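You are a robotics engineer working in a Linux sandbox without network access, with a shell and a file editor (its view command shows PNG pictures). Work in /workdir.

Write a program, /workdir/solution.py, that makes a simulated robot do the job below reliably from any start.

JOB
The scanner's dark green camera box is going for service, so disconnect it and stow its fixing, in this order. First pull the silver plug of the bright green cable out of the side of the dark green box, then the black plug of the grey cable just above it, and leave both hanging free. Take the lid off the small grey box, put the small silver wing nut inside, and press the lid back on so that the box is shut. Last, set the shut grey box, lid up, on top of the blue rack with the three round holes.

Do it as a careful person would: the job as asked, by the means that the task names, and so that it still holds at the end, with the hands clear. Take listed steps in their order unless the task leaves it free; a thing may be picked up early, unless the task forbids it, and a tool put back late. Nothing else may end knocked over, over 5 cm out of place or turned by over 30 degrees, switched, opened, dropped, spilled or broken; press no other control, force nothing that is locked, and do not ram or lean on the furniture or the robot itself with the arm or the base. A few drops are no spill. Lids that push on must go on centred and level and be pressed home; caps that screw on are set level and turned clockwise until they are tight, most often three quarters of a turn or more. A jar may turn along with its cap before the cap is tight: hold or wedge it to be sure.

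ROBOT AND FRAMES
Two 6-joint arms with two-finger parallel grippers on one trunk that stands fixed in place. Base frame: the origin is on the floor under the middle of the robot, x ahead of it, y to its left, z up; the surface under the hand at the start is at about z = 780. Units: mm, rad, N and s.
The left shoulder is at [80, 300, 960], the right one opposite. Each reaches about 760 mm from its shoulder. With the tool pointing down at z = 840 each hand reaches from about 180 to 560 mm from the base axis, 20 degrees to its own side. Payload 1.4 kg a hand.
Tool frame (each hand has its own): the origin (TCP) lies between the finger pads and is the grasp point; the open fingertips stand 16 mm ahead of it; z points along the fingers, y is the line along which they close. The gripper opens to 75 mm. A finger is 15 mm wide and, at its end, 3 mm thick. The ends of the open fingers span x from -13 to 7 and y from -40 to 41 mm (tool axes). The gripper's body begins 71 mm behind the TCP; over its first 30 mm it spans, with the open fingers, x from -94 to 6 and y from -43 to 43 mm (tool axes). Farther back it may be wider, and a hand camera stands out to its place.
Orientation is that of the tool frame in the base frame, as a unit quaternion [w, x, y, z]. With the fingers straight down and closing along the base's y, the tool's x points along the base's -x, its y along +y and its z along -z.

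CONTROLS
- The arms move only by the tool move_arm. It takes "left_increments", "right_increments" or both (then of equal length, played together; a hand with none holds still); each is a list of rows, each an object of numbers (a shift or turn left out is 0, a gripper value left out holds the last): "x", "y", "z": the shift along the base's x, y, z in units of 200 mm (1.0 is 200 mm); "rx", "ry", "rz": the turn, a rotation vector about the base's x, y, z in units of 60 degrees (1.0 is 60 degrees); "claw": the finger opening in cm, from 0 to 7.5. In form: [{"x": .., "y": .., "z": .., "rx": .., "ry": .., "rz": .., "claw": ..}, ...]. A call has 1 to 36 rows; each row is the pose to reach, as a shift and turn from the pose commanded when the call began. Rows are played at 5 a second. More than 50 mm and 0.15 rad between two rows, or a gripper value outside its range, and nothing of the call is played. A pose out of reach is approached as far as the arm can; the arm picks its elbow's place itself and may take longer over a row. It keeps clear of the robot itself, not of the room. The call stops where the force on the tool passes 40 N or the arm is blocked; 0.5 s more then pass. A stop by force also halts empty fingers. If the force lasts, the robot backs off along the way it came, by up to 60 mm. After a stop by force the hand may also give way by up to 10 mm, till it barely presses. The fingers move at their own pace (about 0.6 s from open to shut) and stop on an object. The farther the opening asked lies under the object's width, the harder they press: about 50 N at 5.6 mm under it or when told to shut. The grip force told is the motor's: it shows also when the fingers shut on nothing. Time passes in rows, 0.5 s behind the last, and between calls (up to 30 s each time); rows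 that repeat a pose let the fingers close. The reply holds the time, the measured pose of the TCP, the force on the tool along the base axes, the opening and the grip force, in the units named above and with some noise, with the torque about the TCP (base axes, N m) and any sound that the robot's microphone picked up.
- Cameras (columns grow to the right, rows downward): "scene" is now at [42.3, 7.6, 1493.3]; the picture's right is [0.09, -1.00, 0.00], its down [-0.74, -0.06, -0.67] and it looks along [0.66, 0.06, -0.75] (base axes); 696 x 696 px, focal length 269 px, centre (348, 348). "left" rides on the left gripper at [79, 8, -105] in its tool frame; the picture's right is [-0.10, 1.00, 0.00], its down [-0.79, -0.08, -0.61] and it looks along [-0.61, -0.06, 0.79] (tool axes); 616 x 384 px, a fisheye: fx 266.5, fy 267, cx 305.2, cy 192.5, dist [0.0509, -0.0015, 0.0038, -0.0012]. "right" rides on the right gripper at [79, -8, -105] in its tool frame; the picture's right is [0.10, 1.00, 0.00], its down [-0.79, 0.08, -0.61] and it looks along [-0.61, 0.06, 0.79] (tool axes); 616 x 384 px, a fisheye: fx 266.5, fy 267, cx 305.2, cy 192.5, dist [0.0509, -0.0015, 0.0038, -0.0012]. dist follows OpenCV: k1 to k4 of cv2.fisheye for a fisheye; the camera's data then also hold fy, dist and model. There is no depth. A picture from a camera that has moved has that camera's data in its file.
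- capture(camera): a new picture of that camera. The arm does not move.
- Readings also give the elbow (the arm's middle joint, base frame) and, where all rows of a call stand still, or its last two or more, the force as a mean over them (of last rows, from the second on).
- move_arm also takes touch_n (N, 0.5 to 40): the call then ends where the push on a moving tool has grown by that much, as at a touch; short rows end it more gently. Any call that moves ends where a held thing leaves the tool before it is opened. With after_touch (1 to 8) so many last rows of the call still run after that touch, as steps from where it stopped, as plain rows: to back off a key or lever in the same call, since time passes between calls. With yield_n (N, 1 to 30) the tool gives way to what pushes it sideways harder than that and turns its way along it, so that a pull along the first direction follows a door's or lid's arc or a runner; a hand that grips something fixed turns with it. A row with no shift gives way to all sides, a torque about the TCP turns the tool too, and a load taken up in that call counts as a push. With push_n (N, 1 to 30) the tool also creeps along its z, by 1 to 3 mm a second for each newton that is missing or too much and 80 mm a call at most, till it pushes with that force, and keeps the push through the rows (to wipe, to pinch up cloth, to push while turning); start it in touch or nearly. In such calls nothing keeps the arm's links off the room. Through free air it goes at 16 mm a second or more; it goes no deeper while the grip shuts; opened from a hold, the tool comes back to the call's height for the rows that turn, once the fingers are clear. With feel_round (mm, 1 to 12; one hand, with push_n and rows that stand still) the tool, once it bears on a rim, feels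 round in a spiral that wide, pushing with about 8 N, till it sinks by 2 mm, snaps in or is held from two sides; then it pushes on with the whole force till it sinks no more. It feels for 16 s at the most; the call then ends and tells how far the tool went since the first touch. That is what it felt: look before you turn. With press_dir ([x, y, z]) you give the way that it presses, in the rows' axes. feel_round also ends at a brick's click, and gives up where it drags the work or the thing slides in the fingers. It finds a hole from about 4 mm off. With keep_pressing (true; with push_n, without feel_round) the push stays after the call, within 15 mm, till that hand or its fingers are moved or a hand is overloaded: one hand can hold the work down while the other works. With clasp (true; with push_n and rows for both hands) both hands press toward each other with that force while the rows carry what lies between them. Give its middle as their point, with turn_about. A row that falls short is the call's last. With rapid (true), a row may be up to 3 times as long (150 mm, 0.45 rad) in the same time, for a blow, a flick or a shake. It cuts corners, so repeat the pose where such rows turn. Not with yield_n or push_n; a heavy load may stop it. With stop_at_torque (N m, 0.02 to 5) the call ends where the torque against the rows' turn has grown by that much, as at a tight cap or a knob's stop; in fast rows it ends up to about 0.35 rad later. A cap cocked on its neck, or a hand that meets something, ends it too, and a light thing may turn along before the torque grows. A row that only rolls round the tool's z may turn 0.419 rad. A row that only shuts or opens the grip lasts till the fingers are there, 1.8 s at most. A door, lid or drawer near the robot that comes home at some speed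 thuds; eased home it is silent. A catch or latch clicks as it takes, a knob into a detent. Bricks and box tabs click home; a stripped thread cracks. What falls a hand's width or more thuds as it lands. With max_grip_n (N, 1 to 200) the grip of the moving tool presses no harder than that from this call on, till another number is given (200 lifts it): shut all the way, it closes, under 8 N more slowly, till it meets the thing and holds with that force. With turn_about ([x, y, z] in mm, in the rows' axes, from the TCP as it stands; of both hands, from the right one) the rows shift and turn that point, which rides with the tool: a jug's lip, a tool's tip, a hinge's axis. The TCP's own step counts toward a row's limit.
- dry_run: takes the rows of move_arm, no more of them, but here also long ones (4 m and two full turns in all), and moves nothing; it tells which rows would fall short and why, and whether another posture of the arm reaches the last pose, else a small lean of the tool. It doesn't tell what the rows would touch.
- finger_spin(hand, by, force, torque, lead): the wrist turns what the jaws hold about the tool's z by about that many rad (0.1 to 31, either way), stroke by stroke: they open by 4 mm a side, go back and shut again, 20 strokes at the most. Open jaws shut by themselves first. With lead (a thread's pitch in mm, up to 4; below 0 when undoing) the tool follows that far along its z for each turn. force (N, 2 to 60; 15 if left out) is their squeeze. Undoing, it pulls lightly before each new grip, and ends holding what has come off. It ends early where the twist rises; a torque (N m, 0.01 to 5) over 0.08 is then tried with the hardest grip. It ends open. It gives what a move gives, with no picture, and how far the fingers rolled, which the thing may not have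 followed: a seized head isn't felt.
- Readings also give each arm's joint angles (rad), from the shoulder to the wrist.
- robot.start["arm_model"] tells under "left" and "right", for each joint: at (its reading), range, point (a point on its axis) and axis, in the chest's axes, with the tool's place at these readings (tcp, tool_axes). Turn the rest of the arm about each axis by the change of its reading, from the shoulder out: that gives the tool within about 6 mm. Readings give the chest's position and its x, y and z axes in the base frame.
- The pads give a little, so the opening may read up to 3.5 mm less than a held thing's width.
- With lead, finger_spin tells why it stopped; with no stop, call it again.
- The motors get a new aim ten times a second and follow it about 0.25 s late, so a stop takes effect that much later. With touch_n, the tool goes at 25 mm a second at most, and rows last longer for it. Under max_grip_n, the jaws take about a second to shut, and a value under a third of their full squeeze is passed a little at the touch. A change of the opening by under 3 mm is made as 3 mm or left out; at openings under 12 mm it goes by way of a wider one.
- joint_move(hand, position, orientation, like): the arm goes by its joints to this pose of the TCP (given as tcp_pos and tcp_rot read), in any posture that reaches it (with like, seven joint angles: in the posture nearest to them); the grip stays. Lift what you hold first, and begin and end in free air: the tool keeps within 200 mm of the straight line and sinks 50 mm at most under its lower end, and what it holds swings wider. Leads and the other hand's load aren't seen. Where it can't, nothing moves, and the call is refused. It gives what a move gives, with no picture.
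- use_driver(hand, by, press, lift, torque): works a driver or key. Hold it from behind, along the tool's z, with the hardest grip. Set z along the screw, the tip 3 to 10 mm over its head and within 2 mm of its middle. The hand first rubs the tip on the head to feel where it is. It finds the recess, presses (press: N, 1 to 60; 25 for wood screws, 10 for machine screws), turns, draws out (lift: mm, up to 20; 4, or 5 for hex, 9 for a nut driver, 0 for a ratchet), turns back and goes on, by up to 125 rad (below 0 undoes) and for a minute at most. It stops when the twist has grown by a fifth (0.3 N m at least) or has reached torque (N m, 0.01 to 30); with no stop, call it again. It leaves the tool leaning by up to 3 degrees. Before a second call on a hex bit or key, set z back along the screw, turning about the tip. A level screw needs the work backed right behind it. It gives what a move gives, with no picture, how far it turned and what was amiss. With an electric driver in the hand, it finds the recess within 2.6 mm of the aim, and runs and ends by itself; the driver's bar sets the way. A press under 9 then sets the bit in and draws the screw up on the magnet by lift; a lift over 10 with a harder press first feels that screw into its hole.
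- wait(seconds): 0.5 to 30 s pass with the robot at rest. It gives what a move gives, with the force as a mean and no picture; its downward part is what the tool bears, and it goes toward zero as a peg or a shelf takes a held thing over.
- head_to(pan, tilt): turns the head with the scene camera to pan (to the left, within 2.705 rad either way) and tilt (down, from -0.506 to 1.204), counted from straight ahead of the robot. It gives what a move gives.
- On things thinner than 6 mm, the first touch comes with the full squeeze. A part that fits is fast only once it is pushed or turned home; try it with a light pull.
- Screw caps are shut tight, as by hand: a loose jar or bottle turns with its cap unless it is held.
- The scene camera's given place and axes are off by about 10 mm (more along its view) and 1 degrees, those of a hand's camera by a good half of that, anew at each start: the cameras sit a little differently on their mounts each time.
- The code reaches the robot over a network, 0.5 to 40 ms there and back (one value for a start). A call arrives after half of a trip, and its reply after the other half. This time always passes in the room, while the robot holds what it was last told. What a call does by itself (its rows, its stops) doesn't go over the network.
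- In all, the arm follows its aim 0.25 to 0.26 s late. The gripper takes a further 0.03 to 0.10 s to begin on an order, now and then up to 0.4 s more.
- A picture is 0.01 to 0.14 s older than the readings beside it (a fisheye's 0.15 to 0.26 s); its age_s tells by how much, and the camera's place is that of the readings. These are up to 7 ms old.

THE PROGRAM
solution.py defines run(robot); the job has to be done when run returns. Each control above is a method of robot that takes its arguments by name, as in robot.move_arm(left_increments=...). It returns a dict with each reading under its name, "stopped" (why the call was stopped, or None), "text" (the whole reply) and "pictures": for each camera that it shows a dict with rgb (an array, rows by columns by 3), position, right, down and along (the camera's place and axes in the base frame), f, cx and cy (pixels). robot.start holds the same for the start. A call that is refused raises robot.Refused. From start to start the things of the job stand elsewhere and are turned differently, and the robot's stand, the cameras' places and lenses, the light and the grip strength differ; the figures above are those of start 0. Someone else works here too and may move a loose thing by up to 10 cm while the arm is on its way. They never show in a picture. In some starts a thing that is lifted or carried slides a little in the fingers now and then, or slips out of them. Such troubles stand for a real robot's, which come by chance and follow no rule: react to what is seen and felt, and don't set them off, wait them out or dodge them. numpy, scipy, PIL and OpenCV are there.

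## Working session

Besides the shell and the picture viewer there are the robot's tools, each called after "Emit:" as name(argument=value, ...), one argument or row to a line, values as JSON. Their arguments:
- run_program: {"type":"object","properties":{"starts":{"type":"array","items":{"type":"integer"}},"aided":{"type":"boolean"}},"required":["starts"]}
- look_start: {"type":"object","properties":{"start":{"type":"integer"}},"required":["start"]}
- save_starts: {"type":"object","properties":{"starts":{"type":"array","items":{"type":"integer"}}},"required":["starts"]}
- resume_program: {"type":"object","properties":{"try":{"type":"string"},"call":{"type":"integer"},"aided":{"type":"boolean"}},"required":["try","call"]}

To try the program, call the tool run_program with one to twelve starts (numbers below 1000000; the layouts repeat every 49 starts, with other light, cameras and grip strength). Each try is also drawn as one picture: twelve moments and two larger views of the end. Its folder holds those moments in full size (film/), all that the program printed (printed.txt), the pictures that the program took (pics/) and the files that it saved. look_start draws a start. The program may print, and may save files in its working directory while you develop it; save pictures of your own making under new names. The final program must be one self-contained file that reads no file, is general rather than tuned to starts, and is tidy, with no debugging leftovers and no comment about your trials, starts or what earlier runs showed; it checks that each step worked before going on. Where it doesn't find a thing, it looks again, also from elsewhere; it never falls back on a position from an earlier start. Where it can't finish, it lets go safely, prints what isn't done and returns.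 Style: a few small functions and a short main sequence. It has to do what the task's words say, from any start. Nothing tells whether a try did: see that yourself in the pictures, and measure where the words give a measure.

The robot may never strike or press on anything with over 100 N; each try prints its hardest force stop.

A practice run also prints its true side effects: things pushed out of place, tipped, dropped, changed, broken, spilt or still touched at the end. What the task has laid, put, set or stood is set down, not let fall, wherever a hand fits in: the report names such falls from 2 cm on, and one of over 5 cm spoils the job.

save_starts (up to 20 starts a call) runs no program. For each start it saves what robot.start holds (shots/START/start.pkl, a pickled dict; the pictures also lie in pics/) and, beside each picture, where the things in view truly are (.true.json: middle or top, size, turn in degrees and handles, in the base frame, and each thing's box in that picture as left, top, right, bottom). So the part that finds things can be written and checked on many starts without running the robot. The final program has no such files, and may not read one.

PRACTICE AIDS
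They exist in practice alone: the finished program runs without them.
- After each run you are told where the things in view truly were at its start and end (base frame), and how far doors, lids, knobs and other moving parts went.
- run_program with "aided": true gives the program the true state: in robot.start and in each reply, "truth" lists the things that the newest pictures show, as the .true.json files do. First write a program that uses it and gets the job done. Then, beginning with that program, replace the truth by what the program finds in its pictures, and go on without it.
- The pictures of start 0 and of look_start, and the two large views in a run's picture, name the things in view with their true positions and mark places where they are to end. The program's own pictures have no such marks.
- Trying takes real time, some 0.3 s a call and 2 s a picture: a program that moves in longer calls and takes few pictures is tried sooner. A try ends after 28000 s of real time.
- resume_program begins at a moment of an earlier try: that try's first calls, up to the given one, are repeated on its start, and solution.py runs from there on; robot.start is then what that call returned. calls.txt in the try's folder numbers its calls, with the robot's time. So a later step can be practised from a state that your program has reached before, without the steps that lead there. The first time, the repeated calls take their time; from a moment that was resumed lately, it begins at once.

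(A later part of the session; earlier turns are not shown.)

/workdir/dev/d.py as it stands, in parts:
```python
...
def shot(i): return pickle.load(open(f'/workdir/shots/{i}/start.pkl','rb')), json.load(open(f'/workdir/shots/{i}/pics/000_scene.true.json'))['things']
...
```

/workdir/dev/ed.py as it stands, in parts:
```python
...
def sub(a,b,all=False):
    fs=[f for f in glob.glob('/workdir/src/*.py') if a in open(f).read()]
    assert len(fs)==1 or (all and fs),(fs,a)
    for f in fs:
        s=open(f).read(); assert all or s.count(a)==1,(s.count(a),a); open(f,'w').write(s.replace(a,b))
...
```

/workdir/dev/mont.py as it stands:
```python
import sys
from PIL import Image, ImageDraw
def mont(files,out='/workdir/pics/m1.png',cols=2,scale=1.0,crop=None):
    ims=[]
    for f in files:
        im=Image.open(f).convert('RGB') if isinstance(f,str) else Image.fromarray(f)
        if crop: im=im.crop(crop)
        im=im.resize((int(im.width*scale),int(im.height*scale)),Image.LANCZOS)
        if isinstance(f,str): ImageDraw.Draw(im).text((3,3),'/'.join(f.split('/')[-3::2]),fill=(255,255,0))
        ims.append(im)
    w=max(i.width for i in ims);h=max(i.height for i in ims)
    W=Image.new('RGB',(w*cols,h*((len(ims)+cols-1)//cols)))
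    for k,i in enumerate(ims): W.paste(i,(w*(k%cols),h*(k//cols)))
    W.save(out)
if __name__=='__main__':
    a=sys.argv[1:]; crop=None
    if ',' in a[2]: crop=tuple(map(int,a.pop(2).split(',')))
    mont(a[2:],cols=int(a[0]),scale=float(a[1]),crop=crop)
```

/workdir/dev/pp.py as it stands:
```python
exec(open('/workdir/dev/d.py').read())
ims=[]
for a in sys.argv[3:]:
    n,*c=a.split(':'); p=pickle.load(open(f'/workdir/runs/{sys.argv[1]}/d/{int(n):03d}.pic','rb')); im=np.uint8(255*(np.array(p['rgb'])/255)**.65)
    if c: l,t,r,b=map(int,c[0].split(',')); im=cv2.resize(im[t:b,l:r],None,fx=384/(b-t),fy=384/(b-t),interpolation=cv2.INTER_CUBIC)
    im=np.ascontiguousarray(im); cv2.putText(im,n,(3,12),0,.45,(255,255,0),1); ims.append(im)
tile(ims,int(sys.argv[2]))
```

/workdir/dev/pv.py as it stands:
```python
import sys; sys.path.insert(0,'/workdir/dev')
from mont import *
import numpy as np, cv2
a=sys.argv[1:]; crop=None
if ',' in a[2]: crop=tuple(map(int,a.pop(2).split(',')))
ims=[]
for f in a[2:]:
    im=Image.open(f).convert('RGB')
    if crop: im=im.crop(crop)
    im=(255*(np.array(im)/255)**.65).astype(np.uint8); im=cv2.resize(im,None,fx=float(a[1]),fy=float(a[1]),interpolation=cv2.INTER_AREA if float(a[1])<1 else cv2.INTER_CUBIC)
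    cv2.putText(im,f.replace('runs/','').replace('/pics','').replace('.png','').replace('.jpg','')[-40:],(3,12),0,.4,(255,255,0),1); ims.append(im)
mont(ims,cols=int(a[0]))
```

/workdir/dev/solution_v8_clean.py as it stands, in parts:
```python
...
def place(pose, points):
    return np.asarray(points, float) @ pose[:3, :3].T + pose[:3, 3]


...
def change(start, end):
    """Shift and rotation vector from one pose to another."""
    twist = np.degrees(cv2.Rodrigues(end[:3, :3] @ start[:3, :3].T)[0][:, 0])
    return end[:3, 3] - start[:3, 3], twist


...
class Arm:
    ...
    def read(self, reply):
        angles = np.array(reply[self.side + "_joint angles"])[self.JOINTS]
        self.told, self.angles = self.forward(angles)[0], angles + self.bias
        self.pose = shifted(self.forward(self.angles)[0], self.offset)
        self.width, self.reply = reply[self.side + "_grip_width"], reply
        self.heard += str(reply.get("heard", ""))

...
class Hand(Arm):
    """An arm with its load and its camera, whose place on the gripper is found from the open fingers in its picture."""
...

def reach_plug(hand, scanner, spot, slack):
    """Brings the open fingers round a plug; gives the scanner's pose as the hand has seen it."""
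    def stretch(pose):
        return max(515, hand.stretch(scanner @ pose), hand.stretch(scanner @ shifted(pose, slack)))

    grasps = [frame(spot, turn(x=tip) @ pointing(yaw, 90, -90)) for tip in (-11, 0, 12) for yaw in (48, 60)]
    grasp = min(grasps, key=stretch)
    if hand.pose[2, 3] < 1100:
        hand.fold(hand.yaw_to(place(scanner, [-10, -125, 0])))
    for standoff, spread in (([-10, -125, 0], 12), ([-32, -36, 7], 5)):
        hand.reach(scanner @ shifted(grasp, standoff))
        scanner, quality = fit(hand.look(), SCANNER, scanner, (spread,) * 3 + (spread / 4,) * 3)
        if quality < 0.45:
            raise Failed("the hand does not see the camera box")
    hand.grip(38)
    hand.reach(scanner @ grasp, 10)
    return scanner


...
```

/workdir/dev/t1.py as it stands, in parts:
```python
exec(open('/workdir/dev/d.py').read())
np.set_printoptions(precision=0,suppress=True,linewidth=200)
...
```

View /workdir/pics/m1.png

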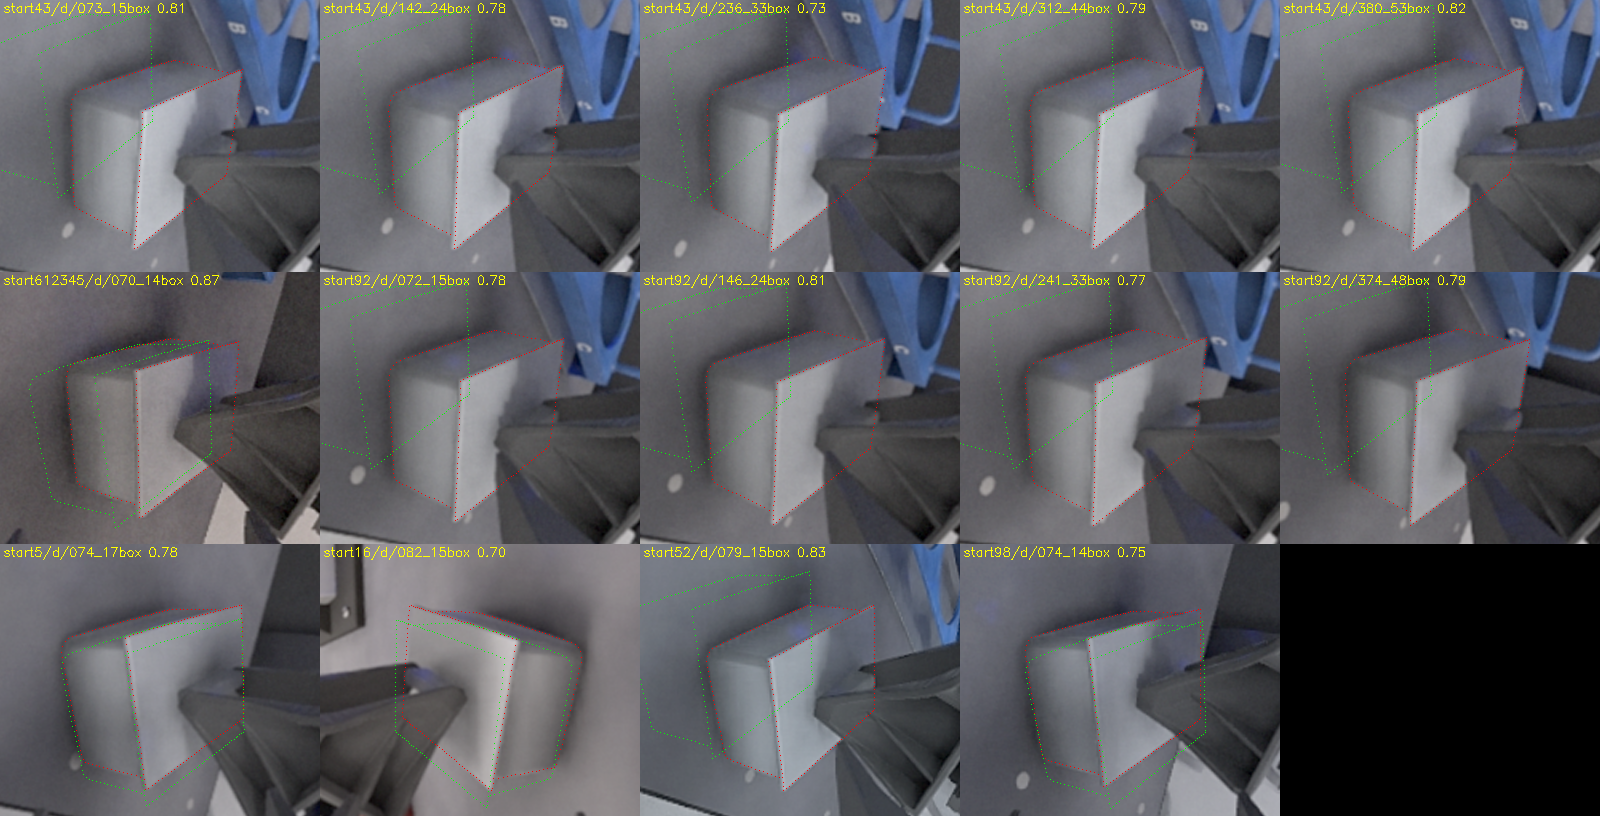

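```bash
cd /workdir; awk '$1>=121 && $1<=133' runs/071_start612345/moves.txt | cut -c1-130; sed -n '156,172p' runs/070_start612345/calls.txt | tr '\n' ';'; rm pics/m1.png; python dev/pp.py 071_start612345 2 102:220,300,420,425 139:220,300,420,425 ; cat > solution.py <<'EOF'
def run(robot):
    r=robot.start
    print(r.get('stopped'), r['left_joint angles'], r['left_tcp_pos'], r['left_tcp_rot'], r['left_contact_force'], r['left_elbow'], r['left_grip_width'])
    print(r.get('arm_model',{}).get('left',{}).get('range'))
    robot.capture(camera='scene')
EOF
```

```text
121 l 1 0.319 0.721 1.342 0.648 1.517 -0.223 | 535 144 859 | F -2 0 1 w 52.1 grip carry_nut <genexpr>
122 l 3 0.316 0.754 1.417 0.539 1.513 -0.230 | 534 146 827 | F 1 -1 2 w 52.1 move _mv reach
123 l 2 0.316 0.777 1.436 0.504 1.517 -0.230 | 533 147 813 | F 1 -1 1 w 52.1 move _mv reach
124 l 2 0.316 0.775 1.438 0.501 1.518 -0.230 | 534 147 814 | F 5 -1 -1 w 52.1 move _mv reach
125 l 6 0.316 0.789 1.457 0.466 1.513 -0.232 | 533 146 803 | F -1 -1 4 w 52.1 move _mv lower
126 l 1 0.316 0.789 1.457 0.463 1.513 -0.232 | 534 145 803 | F -1 0 2 w 11.2 grip close_on g
127 l 4 0.314 0.757 1.408 0.548 1.508 -0.232 | 534 146 827 | F 1 0 -2 w 0.0 move _mv lift
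128 l 1 0.316 0.759 1.408 0.548 1.510 -0.232 | 534 145 827 | F 0 -1 0 w 0.0 grip let_go logged
129 l 1 0.316 0.757 1.410 0.548 1.510 -0.232 | 534 145 827 | F 0 -1 0 w 0.0 grip let_go logged
130 l 1 0.314 0.757 1.408 0.553 1.506 -0.232 | 533 146 827 | F 2 -3 -1 w 0.0 move _mv release
131 l 1 0.314 0.757 1.408 0.555 1.506 -0.232 | 533 146 827 | F 1 -1 -2 w 24.9 grip spread release
132 l 3 0.309 0.672 1.450 0.614 1.501 -0.241 | 517 153 852 | F -6 0 -2 w 24.9 move _mv release
133 l 4 0.307 0.639 1.342 0.747 1.503 -0.237 | 520 153 892 | F 4 -2 -2 w 24.9 move _mv release
156 228.8 s capture;157 229.7 s move_arm;158 234.5 s move_arm;159 235.3 s move_arm;160 237.0 s move_arm;161 237.7 s move_arm;162 238.6 s move_arm;163 239.7 s wait;164 239.7 s capture;165 241.0 s move_arm;166 243.8 s move_arm;167 244.5 s move_arm;168 245.2 s move_arm;169 245.9 s move_arm;170 246.6 s move_arm;171 247.3 s move_arm;172 248.3 s wait;
```

View /workdir/pics/m1.png

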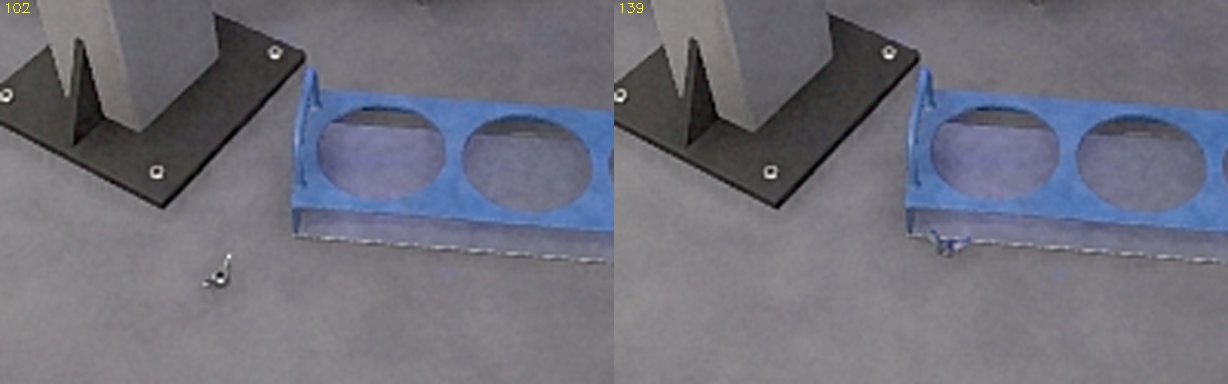

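```bash
cd /workdir; python - <<'EOF'
import glob,re,collections
W=collections.Counter(); 
for f in sorted(glob.glob('runs/0[4-7]*/log.txt')):
    L=open(f).read().split('\n')
    for i,l in enumerate(L):
        if 'close_on' in l and 'wing nut' in l:
            w=float(l.split(' w ')[1].split()[0]); nxt=next((x for x in L[i+1:] if 'FAILED' in x or 'set_down' in x or 'DROP' in x),'')
            W[round(w*2)/2]+=1
            if 'FAILED' in nxt or w<11.6: print(f[5:-8],w,re.findall(r'\[[^\]]*\]',l)[2],nxt[:12],'FAIL '+nxt[55:110]+nxt[-50:] if 'FAILED' in nxt else '')
        if 'missed the wing' in l: print(f[5:-8],'MISSED')
print(sorted(W.items()))
EOF
sed -n '173,185p' runs/070_start612345/calls.txt | tr '\n' ';'
```

```text
044_start11 11.5 [180.  15.   0.] [161 210s]   
044_start13 11.5 [180.  15.   0.] [164 221s]   
044_start2 11.4 [180. -15. 180.] [142 204s]   
044_start3 1.8 [-157.2   33.8   37. ] [139 188s] F FAIL n row 1 (left hand): the force on the tool passed its lt', 'set_down', 'travel', 'reach', 'move', 'play']
045_start13 11.5 [180.  15.   0.] [134 178s]   
045_start3 11.4 [-173.1   24.1   16.5] [154 195s]   
045_start4 11.5 [180.  15.   0.] [133 184s]   
048_start10 11.5 [180. -15. 180.] [140 207s]   
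048_start5 11.3 [-167.7  -38.4  160.7] [144 193s]   
048_start5 11.5 [-172.4   13.    30.9] [218 282s]   
048_start6 11.4 [180.  15.   0.] [153 218s]   
048_start6 1.7 [180. -25. 180.] [228 340s]   
048_start7 2.0 [ 166.9  -21.5 -147.5] [139 206s]   
173 248.3 s capture;174 250.2 s move_arm;175 251.0 s move_arm;176 251.8 s move_arm;177 252.5 s move_arm;178 253.7 s move_arm;179 254.8 s move_arm;180 256.3 s move_arm;181 259.6 s move_arm;182 260.6 s head_to;183 261.7 s wait;184 261.7 s capture;185 262.6 s move_arm;Traceback (most recent call last):
  File "<stdin>", line 7, in <module>
IndexError: list index out of range
```

Emit:
resume_program(
  try="070_start612345",
  call=146,
)

```text
start 612345: the program ran to its end; ended at 217 s after 1 calls; force stops 0; side effects: none; picture: runs/072_start612345/film.png
truly, at the start (base frame, mm): data plug middle [600.0, 226.0, 1226.0], turned -120.0 degrees; trigger plug middle [609.0, 231.0, 1268.0], turned -120.0 degrees; parts box middle [410.0, -10.0, 802.0], turned -90.0 degrees; wing nut middle [538.0, 142.0, 790.0], turned -28.0 degrees; blue component rack middle [633.0, -108.0, 830.0], turned 86.0 degrees; parts box lid middle [410.0, 440.0, 835.0], turned -90.0 degrees; parts box middle [410.0, 440.0, 802.0], turned -90.0 degrees; parts box lid middle [410.0, -10.0, 835.0], turned -90.0 degrees; black scanner lead middle [712.0, 447.0, 937.0]; spray can button middle [605.0, 615.0, 927.0], slid to -0.0 (shut 0.0, open 4.0); matting spray can middle [605.0, 615.0, 848.0], turned -90.0 degrees; black link cable middle [657.0, 389.0, 1161.0]; green data cable middle [604.0, 291.0, 1241.0]; camera box data socket middle [629.0, 209.0, 1226.0], slid to -0.0 (shut 0.0, open 0.0); grey trigger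 cable middle [604.0, 282.0, 1270.0]
truly, at the end (base frame, mm): data plug middle [603.0, 245.0, 1178.0], turned -128.0 degrees; trigger plug middle [605.0, 250.0, 1234.0], turned -125.0 degrees; parts box middle [419.0, -233.0, 802.0], turned -56.0 degrees; wing nut middle [532.0, 233.0, 790.0], turned -14.0 degrees; blue component rack middle [633.0, -108.0, 830.0], turned 86.0 degrees; parts box lid middle [410.0, 440.0, 835.0], turned -90.0 degrees; parts box middle [410.0, 440.0, 802.0], turned -90.0 degrees; black scanner lead middle [712.0, 447.0, 937.0]; parts box lid middle [367.0, -29.0, 790.0], turned -46.0 degrees; camera box data socket middle [629.0, 209.0, 1226.0], slid to 0.0 (shut 0.0, open 0.0); black link cable middle [657.0, 389.0, 1161.0]; green data cable middle [607.0, 301.0, 1225.0]; grey trigger cable middle [604.0, 293.0, 1257.0]; camera box trigger socket middle [637.0, 215.0, 1268.0], slid to 0.0 (shut 0.0, open 0.0); scanner box middle [755.0, 242.0, 1230.0], turned -120.0 degrees; spray can button middle [605.0, 615.0, 927.0], slid to -0.0 (shut 0.0, open 4.0)
truly, parts that move: spray can button slides from 0 (shut) to 4 (open) mm: -0 at the start, -0 to -0 on the way, -0 at the end; camera box data socket slides from 0 (shut) to 0 (open) mm: -0 at the start, -0 to -0 on the way, 0 at the end; camera box trigger socket slides from 0 (shut) to 0 (open) mm: 0 at the start, 0 to 0 on the way, 0 at the end
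None [0.208, 0.941, 0.0, 0.77, 1.253, 1.599, -0.058] [534.5, 207.4, 896.5] [0.089, 0.131, 0.987, 0.007] [9.9, -8.0, 0.5] [288.0, 252.0, 1115.0] 74.8
[[-2.58309, 3.01942], [-1.53589, 2.05949], [0.0, 0.0], [0.03491, 3.05433], [-1.53589, 1.53589], [0.03491, 3.10669], [-2.05949, 2.05949]]
```

```bash
cd /workdir; cp dev/solution_v8_clean.py solution.py; ls runs/072_start612345/pics | tail -4; f=$(ls runs/072_start612345/pics/*scene.png | tail -1); rm pics/m1.png; python dev/pv.py 1 2.2 0,40,420,480 $f; python - <<'EOF'
import glob,re,collections
W=collections.Counter(); 
for f in sorted(glob.glob('runs/0[5-7]*/log.txt')):
    L=open(f).read().split('\n')
    for i,l in enumerate(L):
        if '  close_on' in l and 'wing nut' in l and ' w ' in l:
            w=float(l.split(' w ')[1].split()[0]); nxt=next((x for x in L[i+1:] if 'FAILED' in x or 'set_down' in x or 'DROP' in x),'')
            W[round(w*5)/5]+=1
            if 'FAILED' in nxt or w<11.3: print(f[5:-8],w,re.findall(r'\[[^\]]*\]',l)[2],'FAIL '+nxt[55:110]+nxt[-50:] if 'FAILED' in nxt else '')
        if 'missed the wing' in l: print(f[5:-8],'MISSED')
print(sorted(W.items()))
EOF
```

```text
177_scene.json
177_scene.png
053_start0 MISSED
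053_start5 1.9 [-157.2  -33.8  143. ] 
054_start0 11.0 [-166.9  -21.5  147.5] 
054_start22 2.0 [ 162.   -28.1 -145.5] 
054_start26 1.6 [180.  25.   0.] 
059_start16 11.5 [-173.1  -24.1  163.5] FAIL n row 5 (right hand): the held thing left the tool; thenut', 'set_down', 'travel', '_mv', 'move', 'play']
060_start52 1.7 [-162.    28.1   34.5] 
060_start56 1.8 [-170.5  -31.7  162.3] 
061_start57 11.2 [ 170.5  -31.7 -162.3] 
063_start75 11.2 [180.  33.   0.] 
063_start77 11.2 [180.  33.   0.] 
065_start105 1.7 [180. -25. 180.] 
065_start107 MISSED
065_start76 2.0 [-173.1  -24.1  163.5] 
065_start79 2.1 [-162.    28.1   34.5] 
065_start99 MISSED
066_start115 11.2 [-173.1   24.1   16.5] 
067_start120 11.2 [-170.5  -31.7  162.3] 
067_start125 2.0 [-173.1  -24.1  163.5] 
071_start612345 11.2 [180.  25.   0.] FAIL n row 4 (left hand): the held thing left the tool; the xpr>', 'carry_nut', 'lift', '_mv', 'move', 'play']
[(1.6, 3), (1.8, 1), (2.0, 5), (11.0, 1), (11.2, 21), (11.4, 13), (11.6, 42), (12.4, 3), (12.6, 4), (12.8, 14), (13.0, 2), (13.2, 7), (35.6, 1), (36.0, 1), (36.2, 2), (36.4, 8), (36.6, 2)]
```

View /workdir/pics/m1.png

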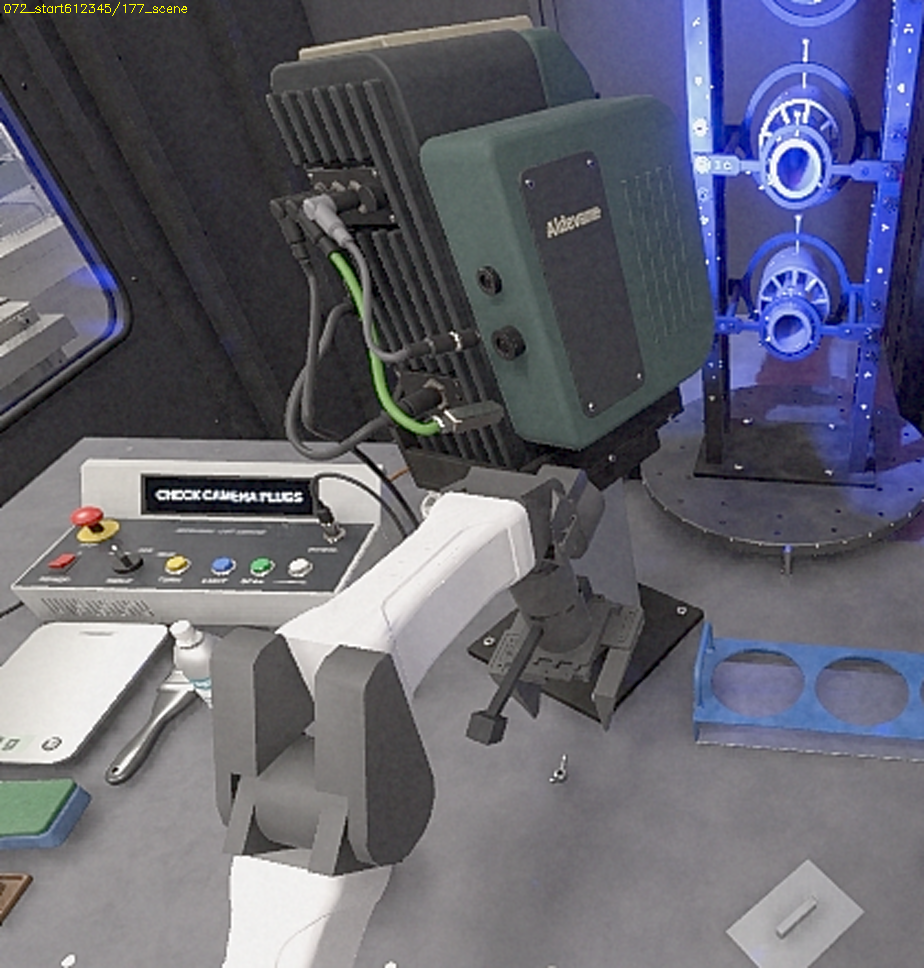

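```bash
cd /workdir; sed -n '136,156p' runs/070_start612345/calls.txt | tr '\n' ';'; cat > solution.py <<'EOF'
def show(r): print(r.get('stopped'), r['left_joint angles'], r['left_tcp_pos'], r['left_contact_force'], [k for k in r if 'reach' in k])
def run(robot):
    show(robot.start)
    for k in ('z','z','x','x'):
        show(robot.move_arm(left_increments=[{k:0.025},{k:0.05}]))
    robot.capture(camera='scene')
EOF
```

```text
136 206.9 s capture;137 208.2 s move_arm;138 210.9 s move_arm;139 211.6 s move_arm;140 212.3 s move_arm;141 213.0 s move_arm;142 213.7 s move_arm;143 214.5 s move_arm;144 215.6 s wait;145 215.6 s capture;146 217.3 s move_arm;147 218.2 s move_arm;148 219.0 s move_arm;149 219.7 s move_arm;150 220.8 s move_arm;151 221.9 s move_arm;152 223.4 s move_arm;153 226.7 s move_arm;154 227.7 s head_to;155 228.8 s wait;156 228.8 s capture;
```

Emit:
resume_program(
  try="070_start612345",
  call=147,
)

```text
start 612345: the program ran to its end; ended at 222 s after 5 calls; force stops 0; side effects: scanner is still touched; picture: runs/073_start612345/film.png
truly, at the start (base frame, mm): data plug middle [600.0, 226.0, 1226.0], turned -120.0 degrees; trigger plug middle [609.0, 231.0, 1268.0], turned -120.0 degrees; parts box middle [410.0, -10.0, 802.0], turned -90.0 degrees; wing nut middle [538.0, 142.0, 790.0], turned -28.0 degrees; blue component rack middle [633.0, -108.0, 830.0], turned 86.0 degrees; parts box lid middle [410.0, 440.0, 835.0], turned -90.0 degrees; parts box middle [410.0, 440.0, 802.0], turned -90.0 degrees; parts box lid middle [410.0, -10.0, 835.0], turned -90.0 degrees; black scanner lead middle [712.0, 447.0, 937.0]; spray can button middle [605.0, 615.0, 927.0], slid to -0.0 (shut 0.0, open 4.0); matting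 spray can middle [605.0, 615.0, 848.0], turned -90.0 degrees; black link cable middle [657.0, 389.0, 1161.0]; green data cable middle [604.0, 291.0, 1241.0]; camera box data socket middle [629.0, 209.0, 1226.0], slid to -0.0 (shut 0.0, open 0.0); grey trigger cable middle [604.0, 282.0, 1270.0]
truly, at the end (base frame, mm): data plug middle [605.0, 239.0, 1178.0], turned -127.0 degrees; trigger plug middle [608.0, 243.0, 1235.0], turned -123.0 degrees; parts box middle [419.0, -233.0, 802.0], turned -56.0 degrees; wing nut middle [532.0, 233.0, 790.0], turned -14.0 degrees; blue component rack middle [633.0, -108.0, 830.0], turned 86.0 degrees; parts box lid middle [410.0, 440.0, 835.0], turned -90.0 degrees; parts box middle [410.0, 440.0, 802.0], turned -90.0 degrees; black scanner lead middle [711.0, 446.0, 938.0]; parts box lid middle [367.0, -29.0, 790.0], turned -46.0 degrees; camera box data socket middle [633.0, 204.0, 1226.0], slid to 0.0 (shut 0.0, open 0.0); black link cable middle [654.0, 385.0, 1162.0]; green data cable middle [608.0, 295.0, 1226.0]; grey trigger cable middle [605.0, 287.0, 1258.0]; camera box trigger socket middle [641.0, 210.0, 1268.0], slid to 0.0 (shut 0.0, open 0.0); scanner box middle [758.0, 240.0, 1230.0], turned -118.0 degrees; spray can button middle [605.0, 615.0, 927.0], slid to -0.0 (shut 0.0, open 4.0)
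truly, parts that move: spray can button slides from 0 (shut) to 4 (open) mm: -0 at the start, -0 to -0 on the way, -0 at the end; camera box data socket slides from 0 (shut) to 0 (open) mm: -0 at the start, -0 to -0 on the way, 0 at the end; camera box trigger socket slides from 0 (shut) to 0 (open) mm: 0 at the start, 0 to 0 on the way, 0 at the end
stopped in row 2 (left hand): the arm was blocked; the commanded pose is now the measured one [0.208, 0.871, 0.0, 0.915, 1.122, 1.607, -0.052] [537.9, 208.2, 892.7] [0.1, -0.8, -0.4] []
None [0.208, 0.871, 0.0, 0.88, 1.157, 1.607, -0.052] [537.8, 208.1, 901.5] [-4.0, 0.5, -0.7] []
None [0.208, 0.873, 0.0, 0.829, 1.203, 1.607, -0.052] [538.5, 208.2, 913.8] [-5.1, 0.6, -1.3] []
None [0.206, 0.932, 0.0, 0.702, 1.302, 1.607, -0.054] [537.8, 208.9, 917.5] [-15.5, 2.4, -4.0] []
None [0.208, 1.037, 0.0, 0.499, 1.464, 1.607, -0.054] [531.8, 209.4, 919.5] [-15.6, 1.5, -2.0] []
```

```bash
cd /workdir; cat > solution.py <<'EOF'
def run(robot):
    r=robot.capture(camera='left')
    print([(t['centre'],t.get('yaw'),t.get('tilt')) for t in r['truth'] if 'wing' in t['name']], robot.start['left_gripper_force'])
    robot.capture(camera='scene')
EOF
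```

```text
(no output)
```

Emit:
resume_program(
  try="071_start612345",
  call=126,
  aided=true,
)

```text
start 612345: the program ran to its end; ended at 183 s after 2 calls; force stops 0; side effects: wing nut is still touched; picture: runs/074_start612345/film.png
truly, at the start (base frame, mm): data plug middle [600.0, 226.0, 1226.0], turned -120.0 degrees; trigger plug middle [609.0, 231.0, 1268.0], turned -120.0 degrees; parts box middle [410.0, -10.0, 802.0], turned -90.0 degrees; wing nut middle [538.0, 142.0, 790.0], turned -28.0 degrees; blue component rack middle [633.0, -108.0, 830.0], turned 86.0 degrees; parts box lid middle [410.0, 440.0, 835.0], turned -90.0 degrees; parts box middle [410.0, 440.0, 802.0], turned -90.0 degrees; parts box lid middle [410.0, -10.0, 835.0], turned -90.0 degrees; black scanner lead middle [712.0, 447.0, 937.0]; spray can button middle [605.0, 615.0, 927.0], slid to -0.0 (shut 0.0, open 4.0); matting spray can middle [605.0, 615.0, 848.0], turned -90.0 degrees; black link cable middle [657.0, 389.0, 1161.0]; green data cable middle [604.0, 291.0, 1241.0]; camera box data socket middle [629.0, 209.0, 1226.0], slid to -0.0 (shut 0.0, open 0.0); grey trigger cable middle [604.0, 282.0, 1270.0]
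truly, at the end (base frame, mm): data plug middle [602.0, 245.0, 1178.0], turned -129.0 degrees; trigger plug middle [606.0, 250.0, 1234.0], turned -124.0 degrees; parts box middle [419.0, -237.0, 802.0], turned -57.0 degrees; wing nut middle [539.0, 143.0, 790.0], turned -29.0 degrees; blue component rack middle [633.0, -108.0, 830.0], turned 86.0 degrees; parts box lid middle [369.0, -28.0, 790.0], turned -46.0 degrees; black scanner lead middle [712.0, 447.0, 937.0]; camera box data socket middle [629.0, 209.0, 1226.0], slid to 0.0 (shut 0.0, open 0.0); black link cable middle [657.0, 389.0, 1161.0]
truly, parts that move: spray can button slides from 0 (shut) to 4 (open) mm: -0 at the start, -0 to -0 on the way, -0 at the end; camera box data socket slides from 0 (shut) to 0 (open) mm: -0 at the start, -0 to -0 on the way, 0 at the end; camera box trigger socket slides from 0 (shut) to 0 (open) mm: 0 at the start, 0 to 0 on the way, 0 at the end
[([539.0, 143.0, 790.0], -29.0, 0)] 50.0
```

```bash
cd /workdir; cp dev/solution_v8_clean.py solution.py; f=$(ls runs/074_start612345/pics/*left.png | tail -1); rm pics/m1.png; python dev/pv.py 1 5 245,110,365,210 $f
```

```text
(no output)
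```

View /workdir/pics/m1.png

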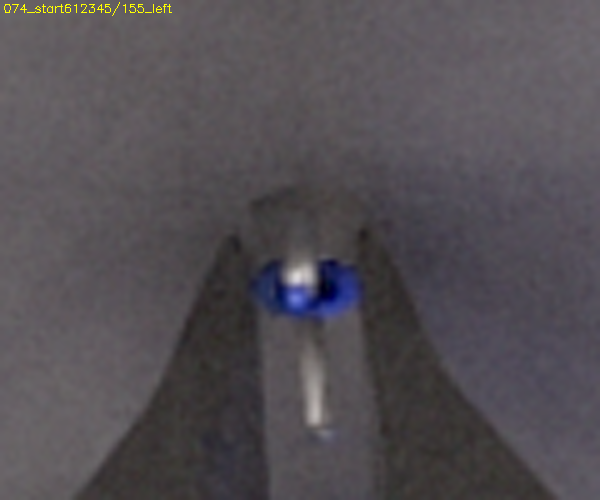

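```bash
cd /workdir; cat > solution.py <<'EOF'
GRIP=200
def run(robot):
    r=robot.move_arm(left_increments=[{'claw':0}],max_grip_n=GRIP); print(r['left_grip_width'],r['left_gripper_force'])
    for rows in ([{'z':.03*k} for k in range(1,5)],[{'x':-.1*k} for k in range(1,5)]):
        r=robot.move_arm(left_increments=rows); print(r['stopped'],r['left_grip_width'],r['left_gripper_force'])
    r=robot.capture(camera='left')
    print([(t['centre'],t.get('yaw'),t.get('tilt')) for t in r['truth'] if 'wing' in t['name']])
EOF
```

```text
(no output)
```

Emit:
resume_program(
  try="071_start612345",
  call=125,
  aided=true,
)

```text
start 612345: the program ran to its end; ended at 186 s after 4 calls; force stops 0; side effects: wing nut is still touched; picture: runs/075_start612345/film.png
truly, at the start (base frame, mm): data plug middle [600.0, 226.0, 1226.0], turned -120.0 degrees; trigger plug middle [609.0, 231.0, 1268.0], turned -120.0 degrees; parts box middle [410.0, -10.0, 802.0], turned -90.0 degrees; wing nut middle [538.0, 142.0, 790.0], turned -28.0 degrees; blue component rack middle [633.0, -108.0, 830.0], turned 86.0 degrees; parts box lid middle [410.0, 440.0, 835.0], turned -90.0 degrees; parts box middle [410.0, 440.0, 802.0], turned -90.0 degrees; parts box lid middle [410.0, -10.0, 835.0], turned -90.0 degrees; black scanner lead middle [712.0, 447.0, 937.0]; spray can button middle [605.0, 615.0, 927.0], slid to -0.0 (shut 0.0, open 4.0); matting spray can middle [605.0, 615.0, 848.0], turned -90.0 degrees; black link cable middle [657.0, 389.0, 1161.0]; green data cable middle [604.0, 291.0, 1241.0]; camera box data socket middle [629.0, 209.0, 1226.0], slid to -0.0 (shut 0.0, open 0.0); grey trigger cable middle [604.0, 282.0, 1270.0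]
truly, at the end (base frame, mm): data plug middle [602.0, 245.0, 1178.0], turned -129.0 degrees; trigger plug middle [606.0, 250.0, 1234.0], turned -124.0 degrees; parts box middle [419.0, -237.0, 802.0], turned -57.0 degrees; wing nut middle [457.0, 145.0, 799.0], turned -29.0 degrees; blue component rack middle [633.0, -108.0, 830.0], turned 86.0 degrees; parts box lid middle [369.0, -28.0, 790.0], turned -46.0 degrees; parts box lid middle [410.0, 440.0, 835.0], turned -90.0 degrees; parts box middle [410.0, 440.0, 802.0], turned -90.0 degrees; black scanner lead middle [712.0, 447.0, 937.0]
truly, parts that move: spray can button slides from 0 (shut) to 4 (open) mm: -0 at the start, -0 to -0 on the way, -0 at the end; camera box data socket slides from 0 (shut) to 0 (open) mm: -0 at the start, -0 to -0 on the way, 0 at the end; camera box trigger socket slides from 0 (shut) to 0 (open) mm: 0 at the start, 0 to 0 on the way, 0 at the end
11.2 49.7
None 1.7 49.9
None 1.7 50.1
[([457.0, 145.0, 799.0], -29.0, 8)]
```

```bash
cd /workdir; sed -i 's/^GRIP=200/GRIP=12/' solution.py; python - <<'EOF'
import glob,re,collections
n=0
for f in sorted(glob.glob('runs/0[5-7]*/log.txt')):
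    L=open(f).read().split('\n')
    for i,l in enumerate(L):
        if '  close_on' in l and 'wing nut' in l and ' w ' in l:
            w=float(l.split(' w ')[1].split()[0]); nxt=next((x for x in L[i+1:] if 'FAILED' in x or ' set_down' in x or 'DROP' in x),'')
            n+=1
            if ' w ' in nxt and abs(float(nxt.split(' w ')[1].split()[0])-w)>0.4: print(f[5:-8],w,nxt.split(' w ')[1],re.findall(r'\[[^\]]*\]',l)[2])
print(n)
EOF
```

```text
054_start0 11.0 1.8  [-166.9  -21.5  147.5]
059_start32 12.9 12.5  [-173.1   24.1   16.5]
130
```

Emit:
resume_program(
  try="071_start612345",
  call=125,
  aided=true,
)

```text
start 612345: the program ran to its end; ended at 188 s after 4 calls; force stops 0; side effects: wing nut is still touched; picture: runs/076_start612345/film.png
truly, at the start (base frame, mm): data plug middle [600.0, 226.0, 1226.0], turned -120.0 degrees; trigger plug middle [609.0, 231.0, 1268.0], turned -120.0 degrees; parts box middle [410.0, -10.0, 802.0], turned -90.0 degrees; wing nut middle [538.0, 142.0, 790.0], turned -28.0 degrees; blue component rack middle [633.0, -108.0, 830.0], turned 86.0 degrees; parts box lid middle [410.0, 440.0, 835.0], turned -90.0 degrees; parts box middle [410.0, 440.0, 802.0], turned -90.0 degrees; parts box lid middle [410.0, -10.0, 835.0], turned -90.0 degrees; black scanner lead middle [712.0, 447.0, 937.0]; spray can button middle [605.0, 615.0, 927.0], slid to -0.0 (shut 0.0, open 4.0); matting spray can middle [605.0, 615.0, 848.0], turned -90.0 degrees; black link cable middle [657.0, 389.0, 1161.0]; green data cable middle [604.0, 291.0, 1241.0]; camera box data socket middle [629.0, 209.0, 1226.0], slid to -0.0 (shut 0.0, open 0.0); grey trigger cable middle [604.0, 282.0, 1270.0]
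truly, at the end (base frame, mm): data plug middle [602.0, 245.0, 1178.0], turned -129.0 degrees; trigger plug middle [606.0, 250.0, 1234.0], turned -124.0 degrees; parts box middle [419.0, -237.0, 802.0], turned -57.0 degrees; wing nut middle [457.0, 145.0, 803.0], turned -28.0 degrees; blue component rack middle [633.0, -108.0, 830.0], turned 86.0 degrees; parts box lid middle [369.0, -28.0, 790.0], turned -46.0 degrees; parts box lid middle [410.0, 440.0, 835.0], turned -90.0 degrees; parts box middle [410.0, 440.0, 802.0], turned -90.0 degrees; black scanner lead middle [712.0, 447.0, 937.0]
truly, parts that move: spray can button slides from 0 (shut) to 4 (open) mm: -0 at the start, -0 to -0 on the way, -0 at the end; camera box data socket slides from 0 (shut) to 0 (open) mm: -0 at the start, -0 to -0 on the way, 0 at the end
11.8 8.6
None 11.8 8.9
None 11.8 9.1
[([457.0, 145.0, 803.0], -28.0, 1)]
```

```bash
cd /workdir; cp dev/solution_v8_clean.py solution.py; cat dev/ed.py; cat > dev/t3.py <<'EOF'
exec(open('/workdir/dev/d.py').read())
import collections,re
np.set_printoptions(precision=2,suppress=True,linewidth=200)
K=collections.defaultdict(list)
for f in sorted(glob.glob('/workdir/runs/0[67]*/d/*.pkl')+glob.glob('/workdir/runs/059*/d/*.pkl')):
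    r=pickle.load(open(f,'rb'))
    if r['who'] in('sight','reach_plug'): K[re.sub(r'[0-9_]','',f.split('/')[-1][:-4]),r['spread'][0]].append((r['q'],*map(norm,change(r['guess'],r['T']))))
for k,v in sorted(K.items()):
    v=np.array(v); print(k,len(v),'q',np.percentile(v[:,0],[0,1,5,25,50]),'shift',np.percentile(v[:,1],[50,95,100]).round(),'twist',np.percentile(v[:,2],[50,95,100]).round())
class R: start=shot(0)[0]
h=Hand(R,'left',[np.zeros(3)]); print(h.wrist,[place(inv(h.home),p).round() for p in h.points[3:]])
EOF
python dev/t3.py
```

```text
import glob
def sub(a,b,all=False):
    fs=[f for f in glob.glob('/workdir/src/*.py') if a in open(f).read()]
    assert len(fs)==1 or (all and fs),(fs,a)
    for f in fs:
        s=open(f).read(); assert all or s.count(a)==1,(s.count(a),a); open(f,'w').write(s.replace(a,b))
def between(a,z,b):
    fs=[f for f in glob.glob('/workdir/src/*.py') if a in open(f).read()]; assert len(fs)==1,(fs,a)
    s=open(fs[0]).read(); i=s.index(a); j=s.index(z,i+1) if z else len(s); open(fs[0],'w').write(s[:i]+b+s[j:])
('box', np.float64(8.0)) 269 q [0.62 0.66 0.71 0.78 0.81] shift [ 2. 13. 22.] twist [1. 2. 5.]
('box', np.float64(12.0)) 97 q [0.71 0.71 0.74 0.76 0.8 ] shift [14. 31. 48.] twist [3. 5. 6.]
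('box', np.float64(16.0)) 92 q [0.51 0.52 0.54 0.74 0.8 ] shift [20. 56. 68.] twist [ 4. 10. 14.]
('lid', np.float64(8.0)) 160 q [0.78 0.82 0.86 0.89 0.92] shift [ 2. 11. 14.] twist [1. 2. 4.]
('lid', np.float64(12.0)) 2 q [0.75 0.75 0.76 0.79 0.83] shift [14. 16. 16.] twist [3. 3. 3.]
('openbox', np.float64(8.0)) 136 q [0.8  0.81 0.83 0.87 0.88] shift [ 2.  7. 12.] twist [1. 2. 5.]
('openbox', np.float64(12.0)) 50 q [0.72 0.72 0.76 0.82 0.87] shift [ 8. 24. 46.] twist [2. 5. 6.]
('rack', np.float64(8.0)) 64 q [0.5  0.55 0.6  0.65 0.7 ] shift [ 8. 20. 27.] twist [1. 3. 5.]
('rack', np.float64(12.0)) 20 q [0.54 0.54 0.57 0.62 0.71] shift [15. 45. 46.] twist [3. 5. 6.]
('scanner', 5) 130 q [0.47 0.51 0.6  0.64 0.68] shift [ 7. 11. 19.] twist [2. 3. 4.]
('scanner', 12) 130 q [0.57 0.61 0.64 0.67 0.73] shift [24. 45. 61.] twist [3. 6. 9.]
[ -44.04   -0.35 -240.32] [array([ -44.,   -0., -240.]), array([ -84.,    0., -166.]), array([ -44.,    0., -131.])]
```

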